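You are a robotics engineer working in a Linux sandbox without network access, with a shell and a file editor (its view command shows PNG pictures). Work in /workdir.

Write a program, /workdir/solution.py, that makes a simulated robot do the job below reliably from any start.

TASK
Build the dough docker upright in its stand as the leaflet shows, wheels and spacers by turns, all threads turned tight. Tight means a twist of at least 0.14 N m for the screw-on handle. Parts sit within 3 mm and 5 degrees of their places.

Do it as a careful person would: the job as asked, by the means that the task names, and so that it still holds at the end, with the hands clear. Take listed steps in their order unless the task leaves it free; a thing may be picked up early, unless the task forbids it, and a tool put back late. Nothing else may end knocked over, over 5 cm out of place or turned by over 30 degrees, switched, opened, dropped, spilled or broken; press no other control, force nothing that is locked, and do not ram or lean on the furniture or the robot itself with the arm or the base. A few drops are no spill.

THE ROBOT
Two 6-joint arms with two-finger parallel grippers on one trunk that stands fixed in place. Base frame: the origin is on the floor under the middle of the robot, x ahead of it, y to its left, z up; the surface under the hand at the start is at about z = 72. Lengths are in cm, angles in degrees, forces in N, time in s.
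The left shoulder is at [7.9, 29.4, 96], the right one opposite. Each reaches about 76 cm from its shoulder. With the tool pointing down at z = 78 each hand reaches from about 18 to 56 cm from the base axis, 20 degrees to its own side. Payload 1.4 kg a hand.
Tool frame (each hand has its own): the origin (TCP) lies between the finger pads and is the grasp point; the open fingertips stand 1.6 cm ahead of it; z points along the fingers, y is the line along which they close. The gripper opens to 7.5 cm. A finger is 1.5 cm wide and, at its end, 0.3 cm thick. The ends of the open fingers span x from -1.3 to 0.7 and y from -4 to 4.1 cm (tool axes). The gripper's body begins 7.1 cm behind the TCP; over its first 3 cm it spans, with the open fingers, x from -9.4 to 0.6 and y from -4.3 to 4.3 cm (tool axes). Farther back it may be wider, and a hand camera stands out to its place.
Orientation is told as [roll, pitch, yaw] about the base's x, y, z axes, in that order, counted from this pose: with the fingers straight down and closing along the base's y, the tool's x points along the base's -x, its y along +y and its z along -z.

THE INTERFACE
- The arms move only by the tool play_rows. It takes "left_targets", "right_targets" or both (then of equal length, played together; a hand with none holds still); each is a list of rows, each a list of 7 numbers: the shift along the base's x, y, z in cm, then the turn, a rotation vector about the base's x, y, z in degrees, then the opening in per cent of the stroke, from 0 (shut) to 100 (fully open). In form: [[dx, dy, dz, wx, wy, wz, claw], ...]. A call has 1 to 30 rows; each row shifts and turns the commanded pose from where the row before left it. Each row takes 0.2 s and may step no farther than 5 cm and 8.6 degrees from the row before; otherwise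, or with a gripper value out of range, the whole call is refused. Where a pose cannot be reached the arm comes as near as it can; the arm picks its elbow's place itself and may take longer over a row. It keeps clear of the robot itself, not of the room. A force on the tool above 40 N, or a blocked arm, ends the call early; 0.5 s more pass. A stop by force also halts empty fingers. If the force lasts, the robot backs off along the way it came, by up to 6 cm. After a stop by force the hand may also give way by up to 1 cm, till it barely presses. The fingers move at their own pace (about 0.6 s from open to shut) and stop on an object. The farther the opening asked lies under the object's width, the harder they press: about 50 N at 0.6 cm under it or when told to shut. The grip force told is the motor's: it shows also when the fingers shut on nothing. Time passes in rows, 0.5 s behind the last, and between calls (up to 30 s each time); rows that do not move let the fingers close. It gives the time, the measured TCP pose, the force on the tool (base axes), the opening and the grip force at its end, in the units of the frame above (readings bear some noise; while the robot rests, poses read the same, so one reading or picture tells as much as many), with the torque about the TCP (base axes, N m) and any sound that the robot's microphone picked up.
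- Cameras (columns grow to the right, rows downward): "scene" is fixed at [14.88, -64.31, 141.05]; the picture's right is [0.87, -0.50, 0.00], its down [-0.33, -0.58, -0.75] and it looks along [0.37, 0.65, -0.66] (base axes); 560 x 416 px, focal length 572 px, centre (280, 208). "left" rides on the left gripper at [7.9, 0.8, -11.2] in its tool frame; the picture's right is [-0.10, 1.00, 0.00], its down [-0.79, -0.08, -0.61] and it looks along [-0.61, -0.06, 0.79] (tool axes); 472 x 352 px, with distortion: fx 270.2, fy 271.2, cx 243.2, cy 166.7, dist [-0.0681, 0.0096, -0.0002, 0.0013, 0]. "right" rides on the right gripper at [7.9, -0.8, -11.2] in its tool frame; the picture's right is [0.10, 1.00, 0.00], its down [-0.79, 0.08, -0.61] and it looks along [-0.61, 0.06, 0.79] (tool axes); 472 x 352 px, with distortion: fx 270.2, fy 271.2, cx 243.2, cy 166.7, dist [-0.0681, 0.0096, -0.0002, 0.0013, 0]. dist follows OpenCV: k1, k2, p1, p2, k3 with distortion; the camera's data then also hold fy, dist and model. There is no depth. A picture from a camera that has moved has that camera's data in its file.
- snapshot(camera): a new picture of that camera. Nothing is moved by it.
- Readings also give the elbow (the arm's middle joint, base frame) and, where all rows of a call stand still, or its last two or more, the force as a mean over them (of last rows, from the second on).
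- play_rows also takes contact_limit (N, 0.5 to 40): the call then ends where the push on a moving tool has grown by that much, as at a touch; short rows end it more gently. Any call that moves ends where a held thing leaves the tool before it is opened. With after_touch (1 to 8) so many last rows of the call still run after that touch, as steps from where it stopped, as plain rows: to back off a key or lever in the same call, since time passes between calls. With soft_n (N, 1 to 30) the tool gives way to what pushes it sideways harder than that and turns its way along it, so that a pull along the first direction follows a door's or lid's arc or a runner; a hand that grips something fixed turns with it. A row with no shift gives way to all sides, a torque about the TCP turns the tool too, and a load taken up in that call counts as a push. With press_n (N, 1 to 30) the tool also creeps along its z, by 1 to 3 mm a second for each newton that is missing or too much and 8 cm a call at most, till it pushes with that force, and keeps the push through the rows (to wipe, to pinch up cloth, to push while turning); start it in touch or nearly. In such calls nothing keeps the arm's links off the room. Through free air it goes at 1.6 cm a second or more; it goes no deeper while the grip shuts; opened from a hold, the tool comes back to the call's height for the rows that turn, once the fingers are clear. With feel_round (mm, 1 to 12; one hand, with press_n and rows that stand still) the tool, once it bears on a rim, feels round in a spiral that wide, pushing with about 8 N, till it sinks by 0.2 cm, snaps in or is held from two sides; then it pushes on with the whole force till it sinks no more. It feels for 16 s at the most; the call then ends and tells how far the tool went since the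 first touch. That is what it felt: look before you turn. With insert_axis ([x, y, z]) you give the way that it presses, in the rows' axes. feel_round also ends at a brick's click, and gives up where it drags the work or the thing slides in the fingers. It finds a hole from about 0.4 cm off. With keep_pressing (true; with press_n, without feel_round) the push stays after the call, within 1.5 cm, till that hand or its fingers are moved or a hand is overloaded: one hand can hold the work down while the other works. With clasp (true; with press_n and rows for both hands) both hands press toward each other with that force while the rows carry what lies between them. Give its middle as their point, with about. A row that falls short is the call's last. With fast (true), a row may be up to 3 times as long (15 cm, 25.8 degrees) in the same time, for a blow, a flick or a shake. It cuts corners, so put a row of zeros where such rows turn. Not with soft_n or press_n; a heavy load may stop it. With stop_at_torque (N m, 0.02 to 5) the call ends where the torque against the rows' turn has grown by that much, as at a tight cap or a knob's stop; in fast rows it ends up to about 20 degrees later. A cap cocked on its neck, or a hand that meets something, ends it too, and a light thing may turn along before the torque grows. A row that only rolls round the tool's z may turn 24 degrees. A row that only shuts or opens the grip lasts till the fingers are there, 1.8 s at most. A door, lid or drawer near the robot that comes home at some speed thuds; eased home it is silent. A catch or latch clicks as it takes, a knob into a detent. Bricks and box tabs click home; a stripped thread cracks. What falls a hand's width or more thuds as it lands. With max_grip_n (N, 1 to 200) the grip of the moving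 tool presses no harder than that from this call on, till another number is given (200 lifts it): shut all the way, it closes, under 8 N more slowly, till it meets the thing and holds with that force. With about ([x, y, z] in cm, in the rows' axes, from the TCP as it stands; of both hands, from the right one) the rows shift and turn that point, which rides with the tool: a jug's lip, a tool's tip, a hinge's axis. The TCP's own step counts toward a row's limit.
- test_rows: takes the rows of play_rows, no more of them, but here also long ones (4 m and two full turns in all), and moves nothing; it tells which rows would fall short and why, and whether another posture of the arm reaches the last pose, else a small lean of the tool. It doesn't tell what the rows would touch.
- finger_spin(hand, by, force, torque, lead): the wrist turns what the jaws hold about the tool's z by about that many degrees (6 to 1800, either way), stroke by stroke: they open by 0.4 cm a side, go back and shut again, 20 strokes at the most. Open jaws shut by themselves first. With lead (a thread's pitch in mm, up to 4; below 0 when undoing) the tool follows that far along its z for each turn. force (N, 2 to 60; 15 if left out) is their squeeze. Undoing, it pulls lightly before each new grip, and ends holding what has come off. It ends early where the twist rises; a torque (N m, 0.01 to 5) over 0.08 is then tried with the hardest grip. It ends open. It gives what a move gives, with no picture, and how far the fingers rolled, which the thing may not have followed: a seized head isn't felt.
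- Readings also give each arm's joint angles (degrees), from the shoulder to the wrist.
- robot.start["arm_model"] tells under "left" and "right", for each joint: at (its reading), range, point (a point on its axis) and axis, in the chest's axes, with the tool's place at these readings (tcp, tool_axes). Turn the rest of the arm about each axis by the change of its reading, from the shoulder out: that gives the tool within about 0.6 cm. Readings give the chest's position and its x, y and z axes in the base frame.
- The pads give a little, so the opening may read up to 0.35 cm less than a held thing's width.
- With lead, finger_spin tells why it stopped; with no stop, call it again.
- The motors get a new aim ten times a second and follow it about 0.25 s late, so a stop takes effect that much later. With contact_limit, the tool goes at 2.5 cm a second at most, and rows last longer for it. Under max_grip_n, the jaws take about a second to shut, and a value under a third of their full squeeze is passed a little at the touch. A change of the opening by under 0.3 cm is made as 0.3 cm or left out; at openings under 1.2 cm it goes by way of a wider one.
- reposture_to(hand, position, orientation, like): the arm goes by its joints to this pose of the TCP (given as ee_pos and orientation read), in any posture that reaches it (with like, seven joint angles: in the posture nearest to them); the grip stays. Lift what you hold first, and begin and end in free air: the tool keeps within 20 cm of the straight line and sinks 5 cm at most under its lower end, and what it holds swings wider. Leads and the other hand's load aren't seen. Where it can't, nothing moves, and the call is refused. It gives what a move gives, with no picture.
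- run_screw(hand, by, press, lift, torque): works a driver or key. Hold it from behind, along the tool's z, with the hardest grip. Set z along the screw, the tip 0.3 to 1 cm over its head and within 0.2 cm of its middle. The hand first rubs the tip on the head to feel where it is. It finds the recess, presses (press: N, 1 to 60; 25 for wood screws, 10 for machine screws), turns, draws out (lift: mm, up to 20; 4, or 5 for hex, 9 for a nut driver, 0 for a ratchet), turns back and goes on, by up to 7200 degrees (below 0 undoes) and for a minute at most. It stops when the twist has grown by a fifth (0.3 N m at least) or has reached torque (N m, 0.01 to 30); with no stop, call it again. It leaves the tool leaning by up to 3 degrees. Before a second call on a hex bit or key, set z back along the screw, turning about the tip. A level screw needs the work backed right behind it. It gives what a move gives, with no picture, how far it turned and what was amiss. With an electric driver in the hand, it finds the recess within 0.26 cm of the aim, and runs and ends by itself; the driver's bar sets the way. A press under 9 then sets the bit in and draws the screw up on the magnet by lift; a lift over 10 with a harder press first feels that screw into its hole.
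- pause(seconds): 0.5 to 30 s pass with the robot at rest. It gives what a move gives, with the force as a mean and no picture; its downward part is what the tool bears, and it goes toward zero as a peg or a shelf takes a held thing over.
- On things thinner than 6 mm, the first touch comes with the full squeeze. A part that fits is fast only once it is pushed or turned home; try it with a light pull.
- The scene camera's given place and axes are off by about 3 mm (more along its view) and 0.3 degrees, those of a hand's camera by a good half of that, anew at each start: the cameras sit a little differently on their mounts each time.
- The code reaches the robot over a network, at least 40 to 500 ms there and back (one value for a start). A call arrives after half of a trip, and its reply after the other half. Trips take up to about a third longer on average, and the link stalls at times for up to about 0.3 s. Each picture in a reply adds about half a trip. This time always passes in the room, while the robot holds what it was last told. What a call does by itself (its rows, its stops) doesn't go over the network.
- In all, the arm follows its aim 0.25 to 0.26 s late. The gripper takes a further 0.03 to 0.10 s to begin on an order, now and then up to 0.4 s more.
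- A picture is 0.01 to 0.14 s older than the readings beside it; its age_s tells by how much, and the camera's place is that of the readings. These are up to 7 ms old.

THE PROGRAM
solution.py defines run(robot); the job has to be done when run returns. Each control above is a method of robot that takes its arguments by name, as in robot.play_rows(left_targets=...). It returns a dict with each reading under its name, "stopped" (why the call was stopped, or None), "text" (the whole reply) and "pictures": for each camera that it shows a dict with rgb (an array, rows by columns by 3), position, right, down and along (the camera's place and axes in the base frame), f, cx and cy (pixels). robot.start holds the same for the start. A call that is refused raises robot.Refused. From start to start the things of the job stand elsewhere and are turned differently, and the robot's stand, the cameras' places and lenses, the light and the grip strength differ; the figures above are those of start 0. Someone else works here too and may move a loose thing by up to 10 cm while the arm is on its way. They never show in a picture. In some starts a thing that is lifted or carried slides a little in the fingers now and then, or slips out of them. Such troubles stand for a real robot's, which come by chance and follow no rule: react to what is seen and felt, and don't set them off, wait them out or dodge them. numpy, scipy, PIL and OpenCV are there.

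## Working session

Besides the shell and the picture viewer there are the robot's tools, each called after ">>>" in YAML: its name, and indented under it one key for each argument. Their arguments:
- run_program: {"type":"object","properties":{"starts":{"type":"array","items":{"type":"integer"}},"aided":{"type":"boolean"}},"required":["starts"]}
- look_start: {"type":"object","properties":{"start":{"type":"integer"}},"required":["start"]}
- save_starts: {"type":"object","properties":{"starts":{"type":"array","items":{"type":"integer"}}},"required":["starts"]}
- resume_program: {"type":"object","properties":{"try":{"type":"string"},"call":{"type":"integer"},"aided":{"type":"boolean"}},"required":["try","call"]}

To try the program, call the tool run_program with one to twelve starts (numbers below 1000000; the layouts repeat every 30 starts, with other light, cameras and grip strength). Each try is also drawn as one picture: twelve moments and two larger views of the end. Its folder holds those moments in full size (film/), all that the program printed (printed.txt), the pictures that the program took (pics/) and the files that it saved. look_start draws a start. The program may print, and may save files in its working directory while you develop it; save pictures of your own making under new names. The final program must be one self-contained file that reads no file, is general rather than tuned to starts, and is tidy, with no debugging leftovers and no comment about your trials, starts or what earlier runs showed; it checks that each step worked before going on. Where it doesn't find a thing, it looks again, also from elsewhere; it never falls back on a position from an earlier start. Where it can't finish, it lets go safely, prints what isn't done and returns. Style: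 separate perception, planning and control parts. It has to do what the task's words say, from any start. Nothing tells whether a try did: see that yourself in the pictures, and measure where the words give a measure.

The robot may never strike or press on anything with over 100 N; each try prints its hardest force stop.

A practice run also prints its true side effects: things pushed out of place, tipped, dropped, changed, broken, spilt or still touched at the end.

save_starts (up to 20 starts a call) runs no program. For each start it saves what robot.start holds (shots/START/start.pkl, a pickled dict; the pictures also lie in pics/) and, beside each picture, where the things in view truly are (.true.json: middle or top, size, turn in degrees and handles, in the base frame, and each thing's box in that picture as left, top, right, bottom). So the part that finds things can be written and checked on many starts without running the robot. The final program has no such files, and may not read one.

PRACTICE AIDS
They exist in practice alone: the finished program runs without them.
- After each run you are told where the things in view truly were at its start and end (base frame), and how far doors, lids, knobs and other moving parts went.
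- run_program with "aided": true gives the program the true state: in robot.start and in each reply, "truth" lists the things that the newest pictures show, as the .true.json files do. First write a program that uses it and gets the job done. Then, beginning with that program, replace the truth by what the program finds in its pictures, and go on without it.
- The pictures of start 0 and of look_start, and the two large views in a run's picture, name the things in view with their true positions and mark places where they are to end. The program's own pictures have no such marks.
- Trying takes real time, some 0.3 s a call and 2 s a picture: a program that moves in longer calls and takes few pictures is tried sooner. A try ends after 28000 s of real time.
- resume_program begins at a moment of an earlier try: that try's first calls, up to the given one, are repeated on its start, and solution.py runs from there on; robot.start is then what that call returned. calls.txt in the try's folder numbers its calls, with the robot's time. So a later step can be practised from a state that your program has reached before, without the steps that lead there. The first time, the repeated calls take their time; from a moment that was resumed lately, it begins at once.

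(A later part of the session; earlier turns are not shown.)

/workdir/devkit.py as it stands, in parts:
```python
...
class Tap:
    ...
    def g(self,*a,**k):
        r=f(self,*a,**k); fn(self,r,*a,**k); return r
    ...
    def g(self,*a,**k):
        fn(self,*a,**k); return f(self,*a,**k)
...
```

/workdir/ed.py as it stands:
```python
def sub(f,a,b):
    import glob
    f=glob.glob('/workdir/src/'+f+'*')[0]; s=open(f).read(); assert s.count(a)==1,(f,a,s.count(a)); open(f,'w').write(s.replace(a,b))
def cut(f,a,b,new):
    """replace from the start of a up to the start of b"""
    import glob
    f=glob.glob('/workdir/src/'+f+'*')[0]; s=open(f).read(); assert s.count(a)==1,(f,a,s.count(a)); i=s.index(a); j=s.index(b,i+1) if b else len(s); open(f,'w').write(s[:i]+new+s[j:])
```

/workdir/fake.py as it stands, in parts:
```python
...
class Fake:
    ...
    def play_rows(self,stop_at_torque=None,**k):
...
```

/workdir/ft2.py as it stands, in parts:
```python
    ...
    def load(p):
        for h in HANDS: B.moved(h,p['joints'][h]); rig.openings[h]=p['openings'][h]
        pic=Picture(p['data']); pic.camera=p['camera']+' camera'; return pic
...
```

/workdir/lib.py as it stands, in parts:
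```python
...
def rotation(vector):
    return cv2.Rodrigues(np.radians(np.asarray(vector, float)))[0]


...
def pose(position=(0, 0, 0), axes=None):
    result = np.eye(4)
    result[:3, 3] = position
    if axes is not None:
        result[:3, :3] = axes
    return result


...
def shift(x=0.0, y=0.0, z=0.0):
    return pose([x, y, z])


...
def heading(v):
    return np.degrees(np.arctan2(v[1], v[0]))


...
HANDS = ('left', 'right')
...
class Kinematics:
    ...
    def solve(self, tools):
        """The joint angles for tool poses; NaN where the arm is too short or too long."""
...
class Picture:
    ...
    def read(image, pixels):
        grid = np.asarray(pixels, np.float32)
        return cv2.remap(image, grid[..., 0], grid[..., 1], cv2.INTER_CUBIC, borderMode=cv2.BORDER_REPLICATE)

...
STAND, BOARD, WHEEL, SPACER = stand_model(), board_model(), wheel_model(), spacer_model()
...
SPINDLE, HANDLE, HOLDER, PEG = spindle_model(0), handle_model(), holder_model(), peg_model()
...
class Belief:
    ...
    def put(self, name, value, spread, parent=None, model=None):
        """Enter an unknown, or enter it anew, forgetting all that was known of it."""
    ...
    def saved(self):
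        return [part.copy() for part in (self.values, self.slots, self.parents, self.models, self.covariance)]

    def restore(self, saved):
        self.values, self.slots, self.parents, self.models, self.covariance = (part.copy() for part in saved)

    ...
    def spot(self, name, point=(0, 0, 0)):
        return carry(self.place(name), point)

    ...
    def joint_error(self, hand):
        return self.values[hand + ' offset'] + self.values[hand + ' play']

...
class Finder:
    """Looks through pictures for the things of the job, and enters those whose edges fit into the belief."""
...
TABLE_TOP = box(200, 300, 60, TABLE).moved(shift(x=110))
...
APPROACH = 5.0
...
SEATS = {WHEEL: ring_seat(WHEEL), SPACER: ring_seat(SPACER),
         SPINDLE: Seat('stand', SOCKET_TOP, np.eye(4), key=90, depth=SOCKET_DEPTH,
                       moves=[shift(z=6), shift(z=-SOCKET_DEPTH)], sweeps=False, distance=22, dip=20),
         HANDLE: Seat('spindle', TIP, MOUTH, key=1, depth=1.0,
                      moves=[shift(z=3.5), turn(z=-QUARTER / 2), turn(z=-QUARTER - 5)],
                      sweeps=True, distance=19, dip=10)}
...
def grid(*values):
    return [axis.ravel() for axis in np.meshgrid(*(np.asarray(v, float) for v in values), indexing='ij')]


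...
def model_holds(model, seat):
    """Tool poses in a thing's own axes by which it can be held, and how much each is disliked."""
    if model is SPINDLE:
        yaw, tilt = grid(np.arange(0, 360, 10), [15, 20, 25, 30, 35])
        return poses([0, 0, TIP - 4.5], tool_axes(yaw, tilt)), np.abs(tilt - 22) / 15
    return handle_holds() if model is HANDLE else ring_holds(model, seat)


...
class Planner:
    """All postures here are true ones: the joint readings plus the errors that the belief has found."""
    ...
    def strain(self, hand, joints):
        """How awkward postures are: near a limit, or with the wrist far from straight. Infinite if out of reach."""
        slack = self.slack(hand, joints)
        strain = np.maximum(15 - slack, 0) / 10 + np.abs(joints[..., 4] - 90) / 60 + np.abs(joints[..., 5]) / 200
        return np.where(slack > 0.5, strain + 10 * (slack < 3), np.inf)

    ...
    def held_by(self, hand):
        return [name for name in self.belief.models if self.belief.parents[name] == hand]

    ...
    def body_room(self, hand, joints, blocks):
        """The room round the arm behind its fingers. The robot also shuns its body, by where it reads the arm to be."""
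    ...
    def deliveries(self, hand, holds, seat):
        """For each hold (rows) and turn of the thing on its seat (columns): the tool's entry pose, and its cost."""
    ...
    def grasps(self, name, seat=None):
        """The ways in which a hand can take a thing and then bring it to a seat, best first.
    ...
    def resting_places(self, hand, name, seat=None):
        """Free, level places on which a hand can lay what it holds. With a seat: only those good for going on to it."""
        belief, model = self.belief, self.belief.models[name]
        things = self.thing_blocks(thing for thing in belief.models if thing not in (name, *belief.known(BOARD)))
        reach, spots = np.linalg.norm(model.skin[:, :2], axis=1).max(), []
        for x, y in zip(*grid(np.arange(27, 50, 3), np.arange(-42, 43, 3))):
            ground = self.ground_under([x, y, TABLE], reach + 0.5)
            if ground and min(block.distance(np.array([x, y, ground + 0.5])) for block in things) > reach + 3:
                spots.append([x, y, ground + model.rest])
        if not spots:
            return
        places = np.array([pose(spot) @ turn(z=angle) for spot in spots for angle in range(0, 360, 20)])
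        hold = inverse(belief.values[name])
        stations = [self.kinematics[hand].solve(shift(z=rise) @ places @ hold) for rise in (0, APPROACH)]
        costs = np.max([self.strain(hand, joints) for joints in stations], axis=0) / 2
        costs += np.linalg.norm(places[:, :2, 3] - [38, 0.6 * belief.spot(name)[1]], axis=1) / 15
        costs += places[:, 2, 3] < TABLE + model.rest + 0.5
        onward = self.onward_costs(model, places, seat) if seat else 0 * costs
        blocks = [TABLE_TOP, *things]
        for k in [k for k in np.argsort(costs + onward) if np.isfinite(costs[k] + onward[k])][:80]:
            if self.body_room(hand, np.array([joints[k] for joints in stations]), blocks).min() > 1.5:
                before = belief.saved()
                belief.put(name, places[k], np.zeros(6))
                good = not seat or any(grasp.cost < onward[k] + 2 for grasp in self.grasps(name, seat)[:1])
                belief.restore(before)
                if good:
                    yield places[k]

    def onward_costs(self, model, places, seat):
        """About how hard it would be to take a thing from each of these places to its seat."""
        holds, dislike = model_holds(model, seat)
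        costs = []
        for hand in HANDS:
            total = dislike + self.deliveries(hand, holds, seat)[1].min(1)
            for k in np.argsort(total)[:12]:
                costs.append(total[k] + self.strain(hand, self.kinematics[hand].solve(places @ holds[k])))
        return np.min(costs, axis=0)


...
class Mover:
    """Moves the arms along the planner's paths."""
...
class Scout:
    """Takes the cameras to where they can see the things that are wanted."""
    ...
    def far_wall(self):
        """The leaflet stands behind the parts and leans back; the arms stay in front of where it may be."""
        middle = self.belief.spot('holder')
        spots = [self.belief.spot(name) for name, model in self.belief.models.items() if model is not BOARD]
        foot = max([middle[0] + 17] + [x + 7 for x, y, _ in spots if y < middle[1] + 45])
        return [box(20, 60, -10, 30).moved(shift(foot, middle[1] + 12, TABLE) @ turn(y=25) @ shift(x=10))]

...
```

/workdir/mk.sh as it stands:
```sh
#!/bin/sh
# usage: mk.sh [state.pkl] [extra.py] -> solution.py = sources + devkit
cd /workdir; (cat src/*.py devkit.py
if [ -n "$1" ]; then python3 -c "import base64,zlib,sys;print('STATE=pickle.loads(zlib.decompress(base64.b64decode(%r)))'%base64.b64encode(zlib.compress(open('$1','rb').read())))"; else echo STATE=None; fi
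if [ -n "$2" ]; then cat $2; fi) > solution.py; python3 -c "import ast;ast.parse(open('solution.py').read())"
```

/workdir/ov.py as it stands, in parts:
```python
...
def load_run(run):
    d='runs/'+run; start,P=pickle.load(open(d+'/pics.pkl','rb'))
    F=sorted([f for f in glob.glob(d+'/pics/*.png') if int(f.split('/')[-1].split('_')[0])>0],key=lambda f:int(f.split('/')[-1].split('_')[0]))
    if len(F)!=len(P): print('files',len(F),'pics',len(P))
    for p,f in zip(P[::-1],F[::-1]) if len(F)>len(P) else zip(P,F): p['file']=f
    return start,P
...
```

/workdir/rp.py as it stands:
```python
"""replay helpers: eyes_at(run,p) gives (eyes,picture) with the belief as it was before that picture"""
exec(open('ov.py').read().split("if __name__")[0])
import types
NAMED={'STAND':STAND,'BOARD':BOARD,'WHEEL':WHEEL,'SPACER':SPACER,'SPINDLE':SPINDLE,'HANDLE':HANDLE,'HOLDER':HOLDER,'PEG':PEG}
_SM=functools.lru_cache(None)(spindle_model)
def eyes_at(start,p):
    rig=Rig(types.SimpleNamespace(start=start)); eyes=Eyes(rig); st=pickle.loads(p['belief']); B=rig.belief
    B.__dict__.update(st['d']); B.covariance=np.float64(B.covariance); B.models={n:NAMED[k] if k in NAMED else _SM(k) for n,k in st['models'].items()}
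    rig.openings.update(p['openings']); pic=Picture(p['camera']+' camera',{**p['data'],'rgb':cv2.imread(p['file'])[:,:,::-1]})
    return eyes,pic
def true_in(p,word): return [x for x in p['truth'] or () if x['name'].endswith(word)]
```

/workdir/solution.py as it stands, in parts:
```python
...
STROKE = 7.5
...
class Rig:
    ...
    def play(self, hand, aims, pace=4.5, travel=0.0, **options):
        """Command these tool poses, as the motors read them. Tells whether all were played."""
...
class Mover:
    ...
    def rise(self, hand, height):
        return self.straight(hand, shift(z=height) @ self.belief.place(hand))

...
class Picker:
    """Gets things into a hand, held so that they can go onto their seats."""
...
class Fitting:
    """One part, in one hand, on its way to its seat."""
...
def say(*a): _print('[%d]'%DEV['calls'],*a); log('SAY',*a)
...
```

```bash
cd /workdir && cat > h1.py <<'E'
exec(open('rp.py').read())
run=sys.argv[1]; start,P=load_run(run); p=next(p for p in P if p['n']==int(sys.argv[2]))
eyes,pic=eyes_at(start,p); rig=eyes.rig; B=rig.belief; F=Finder(eyes); Pl=Planner(B,rig.openings); M=Mover(rig,Pl); S=Scout(M,F); Pl.keep_out=S.far_wall()
print({n:B.spot(n) for n in list(B.models)+list(HANDS)}); seat=SEATS[HANDLE]
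holds,dis=model_holds(HANDLE,seat)
G=np.array(grid([180, 0], [-14, 0, 12, 24], [0, -12, 12, -22, 22], [0.9, -0.5])).T
for h in HANDS:
    c=Pl.deliveries(h,holds,seat)[1]; t=c.min(1)+dis; print(h,B.joint_error(h))
    for k in np.argsort(t)[:8]: print('   ',G[k],'%.2f'%t[k],'dis %.2f'%dis[k],c[k].argmin()*10,np.isfinite(c[k]).sum())
hand,name=next((h,n) for h in HANDS for n in Pl.held_by(h))
for pl in itertools.islice(Pl.resting_places(hand,name,seat),6):
    b=B.saved(); B.put(name,pl,np.zeros(6)); g=Pl.grasps(name,seat); B.restore(b)
    print(pl[:3,3],heading(pl[:3,0]),Pl.onward_costs(HANDLE,pl[None],seat),[(x.hand,round(x.cost,1)) for x in g[:4]])
E
python3 h1.py 032_start309 462; awk '$1>=528' runs/032_start309/log.txt | grep -v "   see\|swing_to\|grip" | cut -c1-170 | head -40
```

```text
{'stand': array([38.88,  5.66, 71.89]), 'spindle': array([38.91,  5.63, 73.19]), 'holder': array([ 38.47, -30.66,  72.99]), 'handle': array([ 25.6 , -11.49,  79.01]), 'board 0': array([ 36.25, -23.66,  72.  ]), 'peg': array([ 41.11, -17.35,  72.97]), 'board 1': array([34.29, 34.78, 71.99]), 'left': array([ 30.12,  33.22, 101.11]), 'right': array([ 26.66, -10.89,  79.71])}
left [-2.13 -0.27  0.45  1.29 -0.93  0.21]
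    [180.    0.    0.    0.9] 1.91 dis 0.00 140 1
    [180.  -14.    0.    0.9] 2.03 dis 0.70 140 5
    [180.    0.    0.   -0.5] 2.61 dis 0.70 140 1
    [180.  -14.    0.   -0.5] 2.73 dis 1.40 140 5
    [180.    0.   12.    0.9] 3.06 dis 1.00 130 1
    [180.  -14.   12.    0.9] 3.17 dis 1.70 130 5
    [180.    0.  -12.    0.9] 3.28 dis 1.00 150 1
    [180.  -14.  -12.    0.9] 3.40 dis 1.70 150 5
right [ 0.49 -0.23  0.04 -1.64 -1.06 -2.3 ]
    [180.    0.    0.    0.9] 1.84 dis 0.00 230 2
    [180.  -14.    0.    0.9] 1.97 dis 0.70 230 5
    [180.    0.    0.   -0.5] 2.54 dis 0.70 230 2
    [180.    0.  -12.    0.9] 2.65 dis 1.00 240 2
    [180.  -14.    0.   -0.5] 2.67 dis 1.40 230 4
    [180.    0.   12.    0.9] 2.83 dis 1.00 210 2
    [180.  -14.  -12.    0.9] 2.94 dis 1.70 240 5
    [180.  -14.   12.    0.9] 2.98 dis 1.70 210 5
[ 30.  -15.   74.2] 59.99999999999999 [2.19] [('left', np.float64(3.9)), ('left', np.float64(4.7))]
[ 33.  -15.   74.2] 20.0 [2.4] [('left', np.float64(3.1)), ('left', np.float64(3.5)), ('left', np.float64(3.8)), ('left', np.float64(3.9))]
[ 30.  -15.   74.2] 40.0 [2.28] [('left', np.float64(3.1)), ('left', np.float64(3.9))]
[ 27.  -15.   74.2] 100.0 [1.98] [('right', np.float64(2.7)), ('right', np.float64(3.1)), ('right', np.float64(3.4)), ('right', np.float64(3.5))]
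[ 33.  -15.   74.2] 40.0 [2.43] [('left', np.float64(4.2)), ('left', np.float64(4.9)), ('left', np.float64(4.9)), ('left', np.float64(5.0))]
[ 27.  -15.   74.2] 80.0 [2.07] [('left', np.float64(3.1)), ('left', np.float64(3.9)), ('right', np.float64(5.4)), ('right', np.float64(5.5))]
 528  631.1 HELD handle [-0.22  0.   -0.25 -0.64 -0.34 -0.67] [-1.85  0.62  0.41  0.86 -0.78  0.25]
 528  631.1 PRESENT
 530  639.5   go visit left [ 38.82   5.69 100.47] miss [ 0.1  -0.01 -0.03] F [ 1.3 -3.1 -0.7] Tz 0.01 w 2.33
 532  645.0   go visit right [42.26 -2.58 95.56] miss [0.11 0.33 0.04] F [3.3 1.2 1.2] Tz -0.03 w 7.49
 533  645.0 ENGAGE
 534  646.2   go straight left [38.54  5.54 97.59] miss [-0.04 -0.09 -0.38] F [-0.9 -0.2  1. ] Tz -0.06 w 2.33
 535  647.1   go trim left [38.74  5.55 97.67] miss [ 0.13 -0.02 -0.06] F [ 1.1 -2.5 -2.2] Tz 0.06 w 2.33
 536  647.8   go trim left [38.56  5.6  97.86] miss [-0.05  0.03  0.19] F [ 1.8 -1.5 -1.5] Tz -0.04 w 2.33
 538  647.8  OFF keep_in_sight [ 0.26 -0.02  0.38] tilt 3.5 yaw 41.6 [0.04 0.03 0.02]
 539  649.6   go trim left [38.46  5.53 97.78] miss [ 0.01  0.07 -0.01] F [ 0.2 -0.3 -1. ] Tz -0.04 w 2.33
 541  649.6  OFF keep_in_sight [ 0.04 -0.01  0.37] tilt 3.8 yaw 42.6 [0.04 0.02 0.02]
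 542  652.1   go lower left [38.51  5.27 97.02] miss [ 0.01 -0.21  0.34] F [-0.3  0.8  4. ] Tz -0.02 w 2.33
 544  652.1  OFF engage [-0.06 -0.03 -0.43] tilt 0.8 yaw -19.8 [0.04 0.03 0.02]
 545  657.7   go visit right [ 22.63 -49.9  101.07] miss [-0.37  0.1   0.07] F [1.4 0.2 1.8] Tz 0.03 w 7.49
 641  905.0 CREEP
 646  908.9 TIGHTEN True 24
 648  916.2   go visit right [41.26 -7.13 98.43] miss [-0.07  0.19 -0.31] F [-6.  -1.2 -2.3] Tz -0.06 w 7.49
 651  916.2  OFF screw_handle [ 0.03 -0.03 -1.15] tilt 0.5 yaw 15.5 [0.03 0.03 0.03]
 652  919.1 SAY TEXT left hand out of reach, approached as far as the arm can: row 1 (row 1: the arm can't take that pose from this posture; short by 0.0 cm and 4.0 degre
 654  921.4   go straight left [31.5   5.41 96.45] miss [0.23 0.04 0.28] F [ 1.4 -3.3 -0.4] Tz -0.02 w 7.49
 655  925.6   go visit right [ 29.81 -33.06 101.06] miss [-0.19 -0.06  0.06] F [2.1 0.  0. ] Tz 0.07 w 7.49
 657  937.3   go visit left [ 30.19  32.85 101.34] miss [ 0.19 -0.15  0.34] F [-1.   0.7  0.2] Tz -0.08 w 7.49
 657  937.3 SAY END t 937.3 cpu 92
```

```bash
cd /workdir && cat > h2.py <<'E'
exec(open('rp.py').read())
start,P=load_run('032_start309'); p=next(p for p in P if p['n']==462)
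eyes,pic=eyes_at(start,p); rig=eyes.rig; B=rig.belief; Pl=Planner(B,rig.openings)
for h in HANDS: B.values[h+' offset']*=0; B.values[h+' play']*=0
for model in (HANDLE,SPACER,SPINDLE):
    seat=SEATS[model]; holds,dis=model_holds(model,seat)
    if model is not HANDLE: m=np.arange(len(holds))<len(holds)//(40 if model is SPACER else 4); holds,dis=holds[m],dis[m]
    print(model.kind,'   y=',*['%9d'%y for y in range(-21,1,3)])
    for x in range(21,60,3):
        row=[]
        for y in range(-21,1,3):
            B.values['stand']=pose([x,y,72],rotation([0,0,20]))
            row.append('/'.join('%4.1f'%min((Pl.deliveries(h,holds,seat)[1].min(1)+dis).min(),99) for h in HANDS))
        print('   x=%d      '%x,*row)
E
python3 h2.py
```

```text
handle    y=       -21       -18       -15       -12        -9        -6        -3         0
   x=21        2.8/99.0  2.9/99.0  3.2/99.0  3.4/99.0  3.6/99.0  3.6/99.0  3.6/ 5.1  4.2/ 3.8
   x=24        2.2/99.0  2.2/99.0  2.1/13.7  2.2/13.2  2.3/13.0  2.5/ 4.1  2.8/ 3.5  2.7/ 2.7
   x=27        1.1/13.9  1.3/13.3  1.6/13.2  2.0/12.9  2.1/ 4.1  2.0/ 3.5  2.1/ 2.4  2.6/ 2.5
   x=30        1.3/13.1  1.6/12.9  1.7/12.9  1.6/ 3.9  1.5/ 3.4  1.8/ 2.7  2.3/ 2.7  2.5/ 2.2
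   x=33        1.4/12.9  1.4/12.7  1.2/ 3.7  1.3/ 3.3  1.7/ 2.8  2.1/ 2.3  2.1/ 2.4  2.0/ 2.4
   x=36        1.1/ 3.5  1.1/ 3.3  1.2/ 2.9  1.6/ 2.5  1.9/ 2.5  1.7/ 2.5  1.5/ 1.9  2.1/ 2.0
   x=39        1.1/ 2.8  1.1/ 2.5  1.5/ 2.5  1.6/ 2.5  1.4/ 2.0  1.3/ 2.3  1.8/ 2.1  2.1/ 1.5
   x=42        1.1/ 2.4  1.4/ 2.5  1.3/ 2.1  1.2/ 2.4  1.1/ 2.0  1.5/ 1.8  1.9/ 2.1  1.6/ 1.7
   x=45        1.3/ 2.1  1.1/ 2.4  1.1/ 1.9  1.1/ 2.0  1.3/ 2.1  1.7/ 1.5  1.5/ 1.6  1.3/ 1.9
   x=48        1.1/ 1.6  1.0/ 2.1  1.1/ 1.9  1.2/ 1.6  1.5/ 1.9  1.3/ 1.6  1.1/ 1.2  1.4/ 1.5
   x=51        1.0/ 1.6  1.0/ 1.7  1.1/ 1.8  1.4/ 1.3  1.2/ 1.6  1.1/ 1.7  1.1/ 1.3  1.6/ 1.2
   x=54        1.0/ 1.5  1.1/ 1.5  1.2/ 1.8  1.1/ 1.4  1.1/ 1.2  1.1/ 1.6  1.3/ 1.4  1.5/ 1.1
   x=57       99.0/ 1.4  2.1/ 1.2  1.1/ 1.6  1.0/ 1.4  1.0/ 1.1  1.1/ 1.3  1.4/ 1.4  1.2/ 1.1
spacer    y=       -21       -18       -15       -12        -9        -6        -3         0
   x=21        0.0/ 0.5  0.0/ 0.3  0.0/ 0.1  0.0/ 0.0  0.0/ 0.1  0.1/ 0.0  0.1/ 0.0  0.0/ 0.1
   x=24        0.0/ 0.2  0.0/ 0.1  0.0/ 0.0  0.1/ 0.1  0.1/ 0.0  0.0/ 0.1  0.0/ 0.1  0.0/ 0.0
   x=27        1.0/ 0.1  0.1/ 0.0  0.1/ 0.1  0.0/ 0.0  0.0/ 0.1  0.0/ 0.0  0.0/ 0.0  0.1/ 0.1
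   x=30        1.1/ 0.0  0.0/ 0.0  0.0/ 0.0  0.0/ 0.0  0.0/ 0.0  0.1/ 0.1  0.0/ 0.0  0.0/ 0.0
   x=33        1.0/ 0.0  0.9/ 0.1  0.0/ 0.0  0.1/ 0.1  0.1/ 0.0  0.0/ 0.0  0.0/ 0.1  0.0/ 0.0
   x=36        2.0/ 0.0  1.0/ 0.0  0.1/ 0.0  0.1/ 0.0  0.0/ 0.1  0.0/ 0.0  0.0/ 0.0  0.1/ 0.1
   x=39        2.1/ 0.1  1.3/ 0.0  1.1/ 0.1  0.0/ 0.0  0.0/ 0.0  0.0/ 0.1  0.1/ 0.0  0.0/ 0.0
   x=42        3.1/ 0.1  2.0/ 0.0  1.0/ 0.0  1.0/ 0.0  0.1/ 0.0  0.1/ 0.1  0.0/ 0.0  0.0/ 0.0
   x=45        3.0/ 0.1  2.3/ 0.0  2.0/ 0.0  1.1/ 0.1  1.1/ 0.0  0.0/ 0.0  0.0/ 0.1  0.0/ 0.0
   x=48       99.0/ 0.0  3.0/ 0.1  2.1/ 0.0  2.1/ 0.1  1.0/ 0.0  1.0/ 0.0  0.0/ 0.0  0.1/ 0.1
   x=51       99.0/ 0.0 99.0/ 0.1  3.1/ 0.0  2.0/ 0.0  2.0/ 0.1  1.0/ 0.0  1.1/ 0.0  0.0/ 0.2
   x=54       99.0/ 0.0 99.0/ 0.1 99.0/ 0.0  3.0/ 0.0  2.6/ 0.1  2.1/ 0.0  1.6/ 1.0  1.0/ 1.0
   x=57       99.0/ 0.0 99.0/ 0.1 99.0/ 0.0 99.0/ 0.0  3.1/ 1.0  3.1/ 1.1  2.0/ 1.2  2.0/ 2.0
spindle    y=       -21       -18       -15       -12        -9        -6        -3         0
   x=21        0.6/ 0.1  0.3/ 0.1  0.2/ 0.2  0.1/ 0.1  0.1/ 0.2  0.2/ 0.2  0.2/ 0.1  0.2/ 0.2
   x=24        0.9/ 0.2  0.5/ 0.2  0.2/ 0.1  0.2/ 0.2  0.2/ 0.1  0.2/ 0.2  0.1/ 0.2  0.1/ 0.1
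   x=27        0.9/ 0.2  0.6/ 0.1  0.3/ 0.2  0.2/ 0.1  0.2/ 0.2  0.1/ 0.1  0.2/ 0.2  0.2/ 0.2
   x=30       99.0/ 0.1  0.9/ 0.2  0.6/ 0.2  0.2/ 0.2  0.2/ 0.1  0.2/ 0.2  0.2/ 0.2  0.1/ 0.1
   x=33       99.0/ 0.2  0.9/ 0.2  0.5/ 0.1  0.2/ 0.2  0.3/ 0.2  0.2/ 0.2  0.1/ 0.2  0.2/ 0.2
   x=36       99.0/ 0.2 99.0/ 0.2  0.9/ 0.2  0.6/ 0.1  0.2/ 0.2  0.2/ 0.1  0.2/ 0.2  0.2/ 0.2
   x=39       99.0/ 0.2 99.0/ 0.1  0.9/ 0.2  0.6/ 0.1  0.5/ 0.2  0.2/ 0.2  0.3/ 0.1  0.2/ 0.2
   x=42       99.0/ 0.2 99.0/ 0.2 99.0/ 0.2  0.9/ 0.2  0.6/ 0.1  0.6/ 0.2  0.2/ 0.2  0.2/ 0.2
   x=45       99.0/ 0.2 99.0/ 0.2 99.0/ 0.1 99.0/ 0.2  0.9/ 0.2  0.6/ 0.2  0.5/ 0.3  0.2/ 0.2
   x=48       99.0/ 0.2 99.0/ 0.2 99.0/ 0.1 99.0/ 0.2 99.0/ 0.2  0.9/ 0.2  0.6/ 0.2  0.6/ 0.6
   x=51       99.0/ 0.2 99.0/ 0.3 99.0/ 0.2 99.0/ 0.2 99.0/ 0.3 99.0/ 0.6  0.9/ 0.5  0.9/ 0.9
   x=54       99.0/ 0.2 99.0/ 0.2 99.0/ 0.3 99.0/ 0.5 99.0/ 0.6 99.0/ 0.9 99.0/ 0.9 99.0/99.0
   x=57       99.0/ 0.5 99.0/ 0.6 99.0/ 0.6 99.0/ 0.9 99.0/ 0.9 99.0/99.0 99.0/99.0 99.0/99.0
```

```bash
cd /workdir && python3 - <<'E'
from ed import *
cut('h_','''        blocks = [TABLE_TOP, *things]
        for k in [k for k''','    def onward_costs','''        order = [k for k in np.argsort(costs + onward)[:80] if np.isfinite(costs[k] + onward[k])
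                 and self.body_room(hand, stations[:, k], [TABLE_TOP, *things]).min() > 1.5]
        for leeway, k in itertools.product((1.0, 0.0), order):
            if not seat or self.leads_on(name, places[k], leeway, seat, onward[k] + 2):
                yield places[k]

    def leads_on(self, name, place, leeway, seat, most):
        """Whether a thing that comes to lie within leeway of a place has a grasp for its seat cheaper than most."""
        before = self.belief.saved()
        for x, y in set(itertools.product((-leeway, leeway), repeat=2)):
            self.belief.put(name, shift(x, y) @ place, np.zeros(6))
            grasps = self.grasps(name, seat)
            self.belief.restore(before)
            if not grasps or grasps[0].cost >= most:
                return False
        return True

''')
sub('h_','''        stations = [self.kinematics[hand].solve(shift(z=rise) @ places @ hold) for rise in (0, APPROACH)]
        costs = np.max([self.strain(hand, joints) for joints in stations], axis=0) / 2
''','''        stations = self.kinematics[hand].solve([shift(z=rise) @ places @ hold for rise in (0, APPROACH)])
        costs = self.strain(hand, stations).max(0) / 2
''')
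E
time python3 h1.py 032_start309 462 | tail -6; (python3 fake.py 1 3 6 9 11 14 > f1.txt & python3 fake.py 15 17 27 12 8 24 > f2.txt; wait; cat f1.txt f2.txt)
```

```text
[ 33.  -15.   74.2] 20.0 [2.4] [('left', np.float64(3.1)), ('left', np.float64(3.5)), ('left', np.float64(3.8)), ('left', np.float64(3.9))]
[ 27.  -15.   74.2] 100.0 [1.98] [('right', np.float64(2.7)), ('right', np.float64(3.1)), ('right', np.float64(3.4)), ('right', np.float64(3.5))]
[ 33.  -15.   74.2] 40.0 [2.43] [('left', np.float64(4.2)), ('left', np.float64(4.9)), ('left', np.float64(4.9)), ('left', np.float64(5.0))]
[ 33.  -15.   74.2] 140.0 [2.16] [('right', np.float64(2.2)), ('right', np.float64(2.4)), ('right', np.float64(2.8)), ('right', np.float64(3.0))]
[ 33.  -15.   74.2] -80.00000000000003 [2.17] [('right', np.float64(2.2)), ('right', np.float64(2.5)), ('right', np.float64(2.9)), ('right', np.float64(3.0))]
[ 33.  -15.   74.2] 119.99999999999999 [2.25] [('right', np.float64(2.3)), ('right', np.float64(2.6)), ('right', np.float64(2.9)), ('right', np.float64(3.1))]
1 S10 spi:r0.6 whe:l0.1 spa:r0.0 whe:l0.1 spa:r0.0 whe:l0.1 spa:r0.1 whe:l0.1 spa:r0.2 whe:l0.1 han:r1.4 LAY han:r1.4 calls 323 pics 182 t 682 22s
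3 S17 spi:r0.5 whe:l0.0 spa:r0.0 whe:l0.1 spa:r0.0 whe:l0.1 spa:r0.1 whe:l0.2 spa:r1.0 whe:l1.1 han:r0.1 LAY han:r2.4 calls 334 pics 188 t 722 25s
6 S10 spi:r0.6 whe:l0.0 spa:r0.0 whe:l0.0 spa:r0.1 whe:l0.1 spa:r1.1 whe:l0.6 spa:r1.1 LAY spa:r0.0 whe:l0.9 han:r0.1 LAY han:l1.6 calls 338 pics 187 t 732 30s
9 S35 spi:r0.2 whe:l0.1 spa:r0.0 whe:l0.1 spa:r0.1 whe:l0.2 spa:r0.1 whe:l0.8 spa:l2.7 whe:l1.3 han:l0.7 LAY han:r2.0 calls 358 pics 207 t 807 37s
11 S10 spi:r0.4 whe:l0.0 spa:r0.3 whe:l0.1 spa:r0.4 whe:l0.1 spa:r1.0 whe:l0.9 spa:r2.0 whe:l1.0 han:r0.2 LAY han:r2.6 calls 328 pics 182 t 746 49s
14 S35 spi:r0.6 whe:l0.1 spa:r0.1 whe:l0.1 spa:r0.1 whe:l0.2 spa:r1.4 LAY spa:r0.1 whe:l0.5 spa:r5.9 whe:l1.3 han:r3.3 calls 352 pics 206 t 777 34s
15 S17 spi:r0.5 whe:l0.1 spa:r0.0 whe:l0.1 spa:r0.1 whe:l0.2 spa:r0.8 whe:l0.2 spa:r1.2 whe:l1.4 han:r2.6 calls 319 pics 182 t 693 31s
17 S10 spi:r0.6 whe:l0.1 spa:r0.1 whe:l0.1 spa:r0.1 whe:l0.2 spa:l0.7 whe:l0.6 spa:r1.1 LAY spa:r0.3 whe:l1.0 han:r4.0 calls 323 pics 182 t 694 30s
27 S17 spi:r0.6 whe:l0.0 spa:r0.1 whe:l0.0 spa:r0.1 whe:l0.1 spa:r1.4 whe:r0.7 spa:r2.8 whe:l0.9 han:r2.9 calls 320 pics 182 t 684 23s
12 S17 spi:r0.5 whe:l0.0 spa:r0.1 whe:l0.1 spa:r0.1 whe:l0.1 spa:r1.0 whe:l0.9 spa:r1.0 whe:r1.3 han:r2.9 calls 321 pics 183 t 698 26s
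8 S17 spi:r0.5 whe:l0.0 spa:r0.1 whe:l0.1 spa:r0.1 whe:l0.1 spa:r0.9 whe:l0.2 spa:r1.1 LAY spa:r0.0 whe:l1.2 han:r2.1 calls 333 pics 188 t 712 28s
24 S10 spi:r0.4 whe:l0.1 spa:r0.1 whe:l0.1 spa:r0.1 whe:l0.2 spa:r0.1 whe:l0.2 spa:r0.5 whe:l0.2 han:r2.7 calls 311 pics 175 t 664 24s
real	0m2.791s
user	0m2.939s
sys	0m0.055s
```

```bash
cd /workdir && cp -r src src_v9 && cat > x4.py <<'E'
# practice only: open the fingers at chosen moments to exercise the recovery
DROPPED=set()
def drop(rig,hand,key):
    if key in DROPPED: return
    DROPPED.add(key); say('TEST DROP',key,rig.belief.spot(hand))
    rig.robot.play_rows(**{hand+'_targets':[[0.0]*6+[min(100.0,100*(rig.openings[hand]+1.0)/STROKE)]]})
    rig.play(hand,[rig.aim[hand]]*4)
JOB=[]
before(_Job,'persist',lambda self,m:JOB.append(self))
_lift=Picker.lift_clear
def lift_clear(self,hand,name):
    n=len(JOB[-1].parts)
    if n in(11,10,9) and ('lift',n) not in DROPPED:
        self.mover.rise(hand,2.0 if n==11 else 3.5); drop(self.rig,hand,('lift',n))
    return _lift(self,hand,name)
Picker.lift_clear=lift_clear
_present=Fitting.present
def present(self):
    n=len(JOB[-1].parts)
    if n in(8,7) and ('carry',n) not in DROPPED:
        self.mover.rise(self.hand,7); drop(self.rig,self.hand,('carry',n))
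    return _present(self)
Fitting.present=present
E
./mk.sh "" x4.py && tail -3 solution.py
```

```text
        self.mover.rise(self.hand,7); drop(self.rig,self.hand,('carry',n))
    return _present(self)
Fitting.present=present
```

>>> run_program:
  starts: [319,322,324,325]
  aided: true

```text
start 319: the program ran to its end; ended at 1005 s after 574 calls; force stops 0; side effects: none; picture: runs/033_start319/film.png
truly, at the start (base frame, cm): docker stand middle [42.9, 4.3, 74.6], turned 43.0 degrees; docker spindle middle [40.8, -30.1, 83.9], turned -87.0 degrees; spiked wheel middle [30.7, 21.7, 73.9], turned -6.0 degrees; red spacer middle [51.5, -33.0, 73.5], turned -87.0 degrees; spiked wheel middle [31.3, 36.1, 73.9], turned -40.0 degrees; red spacer middle [36.1, -10.0, 73.5], turned -119.0 degrees; spiked wheel middle [51.5, 41.9, 73.9], turned 167.0 degrees; red spacer middle [33.1, -26.1, 73.5], turned -110.0 degrees; spiked wheel middle [43.2, 35.9, 73.9], turned -29.0 degrees; red spacer middle [46.7, -30.2, 73.5], turned -178.0 degrees; spiked wheel middle [42.9, 23.6, 73.9], turned -34.0 degrees; screw-on handle middle [50.9, -13.0, 74.2], turned 123.0 degrees; spiked wheel board middle [39.4, 31.7, 72.5], turned -90.0 degrees; docker parts board middle [38.5, -23.2, 73.7], turned -87.0 degrees
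truly, at the end (base frame, cm): docker stand middle [42.9, 4.3, 74.6], turned 43.0 degrees; docker spindle middle [42.9, 4.3, 84.1], turned -48.0 degrees; spiked wheel middle [42.9, 4.3, 92.6], turned 30.0 degrees; red spacer middle [42.9, 4.3, 85.7], turned -43.0 degrees; spiked wheel middle [42.9, 4.3, 87.0], turned -34.0 degrees; red spacer middle [42.9, 4.3, 82.9], turned -118.0 degrees; spiked wheel middle [42.9, 4.3, 84.3], turned 116.0 degrees; red spacer middle [42.9, 4.3, 88.4], turned -126.0 degrees; spiked wheel middle [42.9, 4.2, 89.8], turned -75.0 degrees; red spacer middle [42.9, 4.3, 91.2], turned -137.0 degrees; spiked wheel middle [42.9, 4.3, 81.5], turned -63.0 degrees; screw-on handle middle [55.3, -11.6, 73.8], turned 17.0 degrees; spiked wheel board middle [39.4, 31.7, 72.5], turned -90.0 degrees; docker parts board middle [38.5, -23.2, 73.7], turned -87.0 degrees; red towel middle [44.9, 60.2, 74.2], its own corners [[40.6, 49.7, 74.6], [53.8, 53.7, 72.3], [45.9, 56.4, 78.0], [35.0, 71.0, 72.3]], 19% lying open
[40] TEST DROP ('lift', 11) [ 42.49 -29.93  91.89]
[88] TEST DROP ('lift', 10) [51.96 42.54 78.42]
[90] a part slipped out of the left hand.
[136] TEST DROP ('lift', 9) [ 53.02 -32.68  78.18]
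[138] a part slipped out of the right hand.
[194] TEST DROP ('carry', 8) [39.2  41.38 86.74]
[195] TEXT heard: thud
[196] a part slipped out of the left hand.
[246] TEST DROP ('carry', 7) [ 47.88 -29.86  86.59]
[247] TEXT heard: thud
[248] a part slipped out of the right hand.
[491] the fingers did not get hold of the handle.
[493] no grasp fits the handle.
[493] no hand can get at the handle.
[553] no handle was found.
[570] no grasp fits the handle.
[573] no grasp fits the handle.
[573] no hand can get at the handle.
[573] Stopped: the handle could not be fitted.
[574] Not done. Still to fit: handle
[574] END t 1005.1 cpu 173

start 322: the program ran to its end; ended at 991 s after 647 calls; force stops 0; side effects: none; picture: runs/033_start322/film.png
truly, at the start (base frame, cm): docker stand middle [37.0, 4.0, 74.6], turned 148.0 degrees; docker spindle middle [36.9, -32.4, 83.9], turned -93.0 degrees; spiked wheel middle [29.0, 18.3, 73.9], turned 180.0 degrees; red spacer middle [47.5, -31.4, 73.5], turned 178.0 degrees; spiked wheel middle [28.0, 34.6, 73.9], turned 170.0 degrees; red spacer middle [31.3, -19.5, 73.5], turned 123.0 degrees; spiked wheel middle [47.0, 37.5, 73.9], turned -62.0 degrees; red spacer middle [30.4, -25.5, 73.5], turned 155.0 degrees; spiked wheel middle [39.0, 31.0, 73.9], turned -48.0 degrees; red spacer middle [40.5, -28.5, 73.5], turned -77.0 degrees; spiked wheel middle [39.0, 21.0, 73.9], turned -34.0 degrees; screw-on handle middle [38.3, -14.5, 74.2], turned 95.0 degrees; docker parts board middle [35.3, -25.3, 73.7], turned -93.0 degrees; spiked wheel board middle [35.5, 29.0, 72.5], turned -90.0 degrees; docker leaflet middle [67.4, -14.7, 85.3], turned -97.0 degrees
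truly, at the end (base frame, cm): docker stand middle [37.0, 4.0, 74.6], turned 148.0 degrees; docker spindle middle [37.0, 4.0, 84.1], turned -34.0 degrees; spiked wheel middle [37.0, 4.0, 87.0], turned -134.0 degrees; red spacer middle [37.0, 4.0, 91.2], turned -140.0 degrees; spiked wheel middle [37.1, 4.0, 89.8], turned 36.0 degrees; red spacer middle [37.0, 4.0, 85.7], turned 88.0 degrees; spiked wheel middle [37.0, 4.0, 81.5], turned -117.0 degrees; red spacer middle [37.0, 4.0, 88.4], turned 121.0 degrees; spiked wheel middle [37.0, 4.0, 92.6], turned -83.0 degrees; red spacer middle [37.1, 4.0, 82.9], turned -70.0 degrees; spiked wheel middle [37.1, 4.0, 84.3], turned -60.0 degrees; screw-on handle middle [37.0, 4.0, 97.5], turned -87.0 degrees; spiked wheel board middle [35.5, 29.0, 72.5], turned -90.0 degrees; docker parts board middle [35.3, -25.3, 73.7], turned -93.0 degrees; red towel middle [39.9, 55.2, 74.2], its own corners [[35.6, 44.7, 74.6], [48.8, 48.7, 72.3], [40.9, 51.4, 78.0], [30.0, 66.0, 72.3]], 19% lying open
[41] TEST DROP ('lift', 11) [ 35.83 -32.89  91.99]
[89] TEST DROP ('lift', 10) [38.55 20.87 78.5 ]
[91] a part slipped out of the left hand.
[145] TEST DROP ('lift', 9) [ 46.36 -32.15  78.37]
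[147] a part slipped out of the right hand.
[213] TEST DROP ('carry', 8) [45.67 26.54 87.08]
[214] TEXT heard: thud
[215] a part slipped out of the left hand.
[269] TEST DROP ('carry', 7) [ 46.42 -32.08  86.83]
[270] TEXT heard: thud
[271] a part slipped out of the right hand.
[647] END t 990.5 cpu 122

start 324: the program ran to its end; ended at 1030 s after 715 calls; force stops 0; side effects: none; picture: runs/033_start324/film.png
truly, at the start (base frame, cm): docker stand middle [37.9, -6.7, 74.6], turned -70.0 degrees; docker spindle middle [40.6, -41.9, 83.9], turned -96.0 degrees; spiked wheel middle [35.5, 9.2, 73.5], turned 3.0 degrees; red spacer middle [53.4, -42.8, 73.5], turned -46.0 degrees; spiked wheel middle [35.9, 21.9, 73.9], turned 180.0 degrees; red spacer middle [37.7, -22.4, 73.5], turned 136.0 degrees; spiked wheel middle [53.0, 29.2, 73.9], turned 86.0 degrees; red spacer middle [35.4, -31.3, 73.5], turned -93.0 degrees; spiked wheel middle [43.3, 24.8, 73.9], turned -75.0 degrees; red spacer middle [45.7, -37.0, 73.5], turned -86.0 degrees; spiked wheel middle [45.3, 9.2, 73.5], turned 159.0 degrees; screw-on handle middle [27.2, -34.9, 74.2], turned -65.0 degrees; red towel middle [44.9, 50.2, 74.2], its own corners [[40.6, 39.7, 74.6], [53.8, 43.7, 72.3], [45.9, 46.4, 78.0], [35.0, 61.0, 72.3]], 19% lying open; spiked wheel board middle [40.5, 24.0, 72.5], turned -90.0 degrees; docker parts board middle [39.3, -34.7, 73.7], turned -96.0 degrees
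truly, at the end (base frame, cm): docker stand middle [37.9, -6.7, 74.6], turned -70.0 degrees; docker spindle middle [38.0, -6.7, 84.1], turned -71.0 degrees; spiked wheel middle [37.9, -6.7, 84.3], turned 14.0 degrees; red spacer middle [37.9, -6.7, 88.4], turned 5.0 degrees; spiked wheel middle [37.9, -6.7, 92.6], turned 144.0 degrees; red spacer middle [37.9, -6.7, 85.7], turned 156.0 degrees; spiked wheel middle [37.9, -6.7, 89.8], turned 38.0 degrees; red spacer middle [37.9, -6.7, 91.2], turned -69.0 degrees; spiked wheel middle [37.9, -6.7, 81.5], turned -114.0 degrees; red spacer middle [37.9, -6.7, 82.9], turned -49.0 degrees; spiked wheel middle [37.9, -6.7, 87.0], turned 162.0 degrees; screw-on handle middle [38.0, -6.7, 97.5], turned -102.0 degrees; docker parts board middle [39.3, -34.7, 73.7], turned -96.0 degrees; spiked wheel board middle [40.5, 24.0, 72.5], turned -90.0 degrees; red towel middle [44.9, 50.2, 74.2], its own corners [[40.6, 39.7, 74.6], [53.8, 43.7, 72.3], [45.9, 46.4, 78.0], [35.0, 61.0, 72.3]], 19% lying open
[41] TEST DROP ('lift', 11) [ 42.07 -41.6   91.62]
[85] TEST DROP ('lift', 10) [51.86 30.65 78.38]
[87] a part slipped out of the left hand.
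[140] TEST DROP ('lift', 9) [ 54.5  -41.82  78.12]
[142] a part slipped out of the right hand.
[200] TEST DROP ('carry', 8) [34.67 23.13 86.49]
[201] TEXT heard: thud
[202] a part slipped out of the left hand.
[255] TEST DROP ('carry', 7) [ 54.46 -41.84  86.64]
[256] TEXT heard: thud
[257] a part slipped out of the right hand.
[395] the spacer hangs on the shoulder of the spindle.
[715] END t 1030.0 cpu 127

start 325: the program ran to its end; ended at 101 s after 55 calls; force stops 0; side effects: none; picture: runs/033_start325/film.png
truly, at the start (base frame, cm): docker stand middle [42.8, 6.0, 74.6], turned 5.0 degrees; docker spindle middle [43.0, -33.0, 83.9], turned -89.0 degrees; spiked wheel middle [28.1, 19.7, 73.5], turned 14.0 degrees; red spacer middle [51.8, -33.9, 73.5], turned -149.0 degrees; spiked wheel middle [28.2, 35.5, 73.9], turned 2.0 degrees; red spacer middle [35.8, -12.8, 73.5], turned -71.0 degrees; spiked wheel middle [56.2, 37.8, 73.6], turned 69.0 degrees; red spacer middle [28.3, -29.1, 73.5], turned 19.0 degrees; spiked wheel middle [37.4, 33.4, 73.9], turned 144.0 degrees; red spacer middle [47.3, -31.2, 73.5], turned -79.0 degrees; spiked wheel middle [42.3, 21.1, 73.9], turned 1.0 degrees; screw-on handle middle [28.8, -15.3, 74.2], turned 158.0 degrees; docker parts board middle [40.9, -26.0, 73.7], turned -89.0 degrees; spiked wheel board middle [39.1, 34.2, 72.5], turned -92.0 degrees
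truly, at the end (base frame, cm): docker stand middle [42.8, 6.0, 74.6], turned 5.0 degrees; docker spindle middle [37.9, -21.2, 83.9], turned -30.0 degrees; spiked wheel middle [28.1, 19.7, 73.5], turned 14.0 degrees; red spacer middle [51.8, -33.9, 73.5], turned -149.0 degrees; spiked wheel middle [28.2, 35.5, 73.9], turned 2.0 degrees; red spacer middle [35.8, -12.8, 73.5], turned -71.0 degrees; spiked wheel middle [56.2, 37.8, 73.6], turned 69.0 degrees; red spacer middle [28.3, -29.1, 73.5], turned 19.0 degrees; spiked wheel middle [37.4, 33.4, 73.9], turned 144.0 degrees; red spacer middle [47.3, -31.2, 73.5], turned -79.0 degrees; spiked wheel middle [42.3, 21.1, 73.9], turned 1.0 degrees; screw-on handle middle [28.7, -15.3, 74.2], turned 152.0 degrees; spiked wheel board middle [39.1, 34.2, 72.5], turned -92.0 degrees; docker parts board middle [40.9, -26.0, 73.7], turned -89.0 degrees; red towel middle [44.9, 60.2, 74.2], its own corners [[40.6, 49.7, 74.6], [53.8, 53.7, 72.3], [45.9, 56.4, 78.0], [35.0, 71.0, 72.3]], 19% lying open
[41] TEST DROP ('lift', 11) [ 42.37 -33.31  91.91]
[47] the spindle cannot be brought to its seat as it is held.
[47] the spindle cannot be brought to its seat as it is held.
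[47] the spindle cannot be brought to its seat as it is held.
[47] the spindle cannot be brought to its seat as it is held.
[47] the spindle cannot be brought to its seat as it is held.
[47] the spindle cannot be brought to its seat as it is held.
[47] the spindle cannot be brought to its seat as it is held.
[47] Stopped: the spindle could not be fitted.
solution.py:1516: RuntimeWarning: invalid value encountered in multiply
  onward = self.onward_costs(model, places, seat) if seat else 0 * costs
[55] Not done. Still to fit: spindle, wheel, spacer, wheel, spacer, wheel, spacer, wheel, spacer, wheel, handle
[55] END t 101.4 cpu 27
```

```bash
cd /workdir; awk '$1>=470 && $1<=575' runs/033_start319/log.txt | grep -v "see.*\(board\|stand\|holder\|spindle\|left left\|right right\)\|go visit\|find stand" | cut -c1-170 | head -60; python3 - <<'E'
import pickle
_,P=pickle.load(open('runs/033_start319/pics.pkl','rb')); last=None
for p in P:
    t=[(x['centre'],x['yaw'],x['tilt']) for x in p['truth'] or () if x['name'].endswith('handle')]
    if t and t!=last: print(p['n'],t); last=t
E
```

```text
 471  743.1    see right wheel 0 ok 0.62/0.62 len 252 share 0.63 surp 0 [ 0.1   0.03 -0.13  0.6  -0.56  0.31]
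 471  743.1    see left wheel 0 ok 0.75/0.75 len 699 share 0.94 surp 0 [-0.02  0.03  0.01  0.08  0.34 -0.13]
 471  743.1  OFF engage [-0.01  0.15 -0.66] tilt 1.9 yaw -10.1 [0.03 0.04 0.03]
 472  746.1   go straight left [43.69  5.35 94.57] miss [0.06 0.04 0.17] F [ 3.8 -3.1  0.2] Tz 0.04 w 5.27
 473  746.1    see right wheel 0 ok 0.56/0.57 len 240 share 0.59 surp 1 [ 0.15  0.1  -0.04 -0.62 -0.35  1.35]
 473  746.1  OFF push [ 0.06 -0.02 -2.32] tilt 1.1 yaw -10.7 [0.1  0.08 0.05]
 475  749.8   go straight left [ 40.75   7.49 100.61] miss [0.1  0.13 0.09] F [ 0.1 -1.2 -0.9] Tz 0.04 w 6.88
 475  749.8 SHOWS top ring left
 476  749.8    see left top ring ok 0.69/0.70 len 623 share 0.97 surp 1 [ 0.06  0.01  0.31 -0.74 -0.47 -0.03]
 478  757.3 STEP handle 9
 478  757.3 VIEWS handle
 478  757.3 PICK handle right cost 2.74 [ 52.8  -12.29  74.08] slope 4 tilt 0 
 480  761.9    see right handle ok 0.85 len 372 share 1.00 surp 17 [-0.17  0.45  0.01  2.05  0.76 -1.76]
 481  764.4   go straight right [ 52.   -11.78  79.31] miss [0.24 0.21 0.38] F [3.6 1.3 0.6] Tz -0.02 w 4.18
 482  765.6   go straight right [ 51.14 -12.1   77.15] miss [-0.63 -0.11  0.22] F [-7.  -1.5  4.1] Tz 0.01 w 4.16
 483  765.6    see right handle ok 0.22/0.82 len 327 share 0.81 surp 8 [-0.84 -1.9   0.49 -5.41 -0.07  0.21]
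 484  767.5   go straight right [ 54.12 -11.25  76.35] miss [0.66 0.44 0.6 ] F [-5.4 -1.   3.5] Tz -0.02 w 4.18
 485  768.5   go trim right [ 54.19 -11.2   76.3 ] miss [0.71 0.49 0.83] F [-0.1  0.7  4.8] Tz -0.01 w 4.19
 486  769.5   go trim right [ 54.19 -11.25  76.27] miss [0.72 0.43 0.8 ] F [-2.4  0.   7. ] Tz -0.03 w 4.18
 487  770.6   go trim right [ 54.21 -11.24  76.28] miss [0.74 0.45 0.81] F [-0.9 -0.1  7.4] Tz 0.0 w 4.18
 488  771.6   go trim right [ 54.24 -11.23  76.28] miss [0.77 0.46 0.81] F [0.7 0.4 7.2] Tz -0.04 w 4.19
 489  771.6    see right handle ok 0.20/0.69 len 366 share 0.87 surp 11 [-0.72 -2.42 -0.18  3.15 -4.59 -6.57]
 491  774.9   go straight right [ 55.48 -11.26  79.25] miss [-0.49 -0.43 -1.07] F [-4.1 -0.7  1.6] Tz -0.01 w 4.18
 491  774.9 SAY the fingers did not get hold of the handle.
 491  774.9 VIEWS handle
 491  774.9 PICK handle right cost 4.63 [ 56.58 -11.43  74.09] slope 6 tilt 12 
 493  776.0    see right handle ok 0.84 len 389 share 1.00 surp 9 [ 0.02 -0.43 -0.14 18.26 -0.52 -0.13]
 493  776.0 SAY no grasp fits the handle.
 493  776.0 VIEWS handle
 493  776.0 SAY no hand can get at the handle.
 493  776.0 VIEWS handle
 495  782.4    find handle [42.75 -8.75 74.6 ] 0.46 NO
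 495  782.4    find handle [ 57.   -10.25  74.6 ] 0.58 NO
 498  794.2    find handle [44.25 -7.5  74.6 ] 0.63 NO
 498  794.2    find handle [ 55.25 -12.75  74.6 ] 0.47 NO
 501  806.0    find handle [30.75 -9.   74.6 ] 0.58 NO
 501  806.0    find handle [39.5  -8.75 74.6 ] 0.56 NO
 503  811.0    find handle [27.   -9.75 74.6 ] 0.58 NO
 503  811.0    find handle [ 22.  -20.   74.6] 0.49 NO
 505  815.4    find handle [31.75 -9.75 74.6 ] 0.45 NO
 505  815.4    find handle [ 56.5 -10.5  74.6] 0.62 NO
 508  822.0    find handle [41.75 -6.25 74.6 ] 0.64 NO
 508  822.0    find handle [44.25 -6.25 74.6 ] 0.66 NO
 510  826.8    find handle [39.5  -5.75 74.6 ] 0.61 NO
 512  830.2    find handle [60.5  -5.25 74.6 ] 0.57 NO
 514  832.8    find handle [40.25 -8.25 74.6 ] 0.66 NO
 514  832.8    find handle [35.25 -8.5  74.6 ] 0.64 NO
 514  832.8    find handle [ 22.   -14.75  74.6 ] 0.57 NO
 514  832.8    find handle [27.5  -8.75 74.6 ] 0.59 NO
 516  838.2    find handle [ 26.5  -10.75  74.6 ] 0.47 NO
 516  838.2    find handle [ 21.75 -23.    74.6 ] 0.52 NO
 516  838.2    find handle [ 21.25 -17.75  74.6 ] 0.48 NO
 518  845.0    find handle [ 39.25 -10.    74.6 ] 0.60 NO
 520  850.9    find handle [ 56.   -11.75  74.6 ] 0.57 NO
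 520  850.9    find handle [ 56.   -18.25  74.6 ] 0.49 NO
 522  858.0    find handle [ 35.75 -38.5   74.6 ] 0.61 NO
 524  862.8    find handle [ 55.75 -30.75  74.6 ] 0.56 NO
 528  874.1    find handle [27.  -9.5 74.6] 0.51 NO
 528  874.1    find handle [21.75 32.   74.6 ] 0.58 NO
 528  874.1    find handle [ 21.75 -15.    74.6 ] 0.66 NO
8 [([50.9, -13.0, 74.2], 123.0, 90)]
44 [([50.9, -13.0, 74.2], 121.0, 90)]
153 [([50.9, -13.0, 74.2], 120.0, 90)]
242 [([50.9, -13.0, 74.2], 121.0, 90)]
414 [([50.9, -13.0, 74.2], 122.0, 90)]
483 [([52.6, -12.4, 74.2], 62.0, 90)]
489 [([55.4, -11.5, 73.9], 21.0, 94)]
493 [([55.3, -11.6, 73.8], 17.0, 95)]
```

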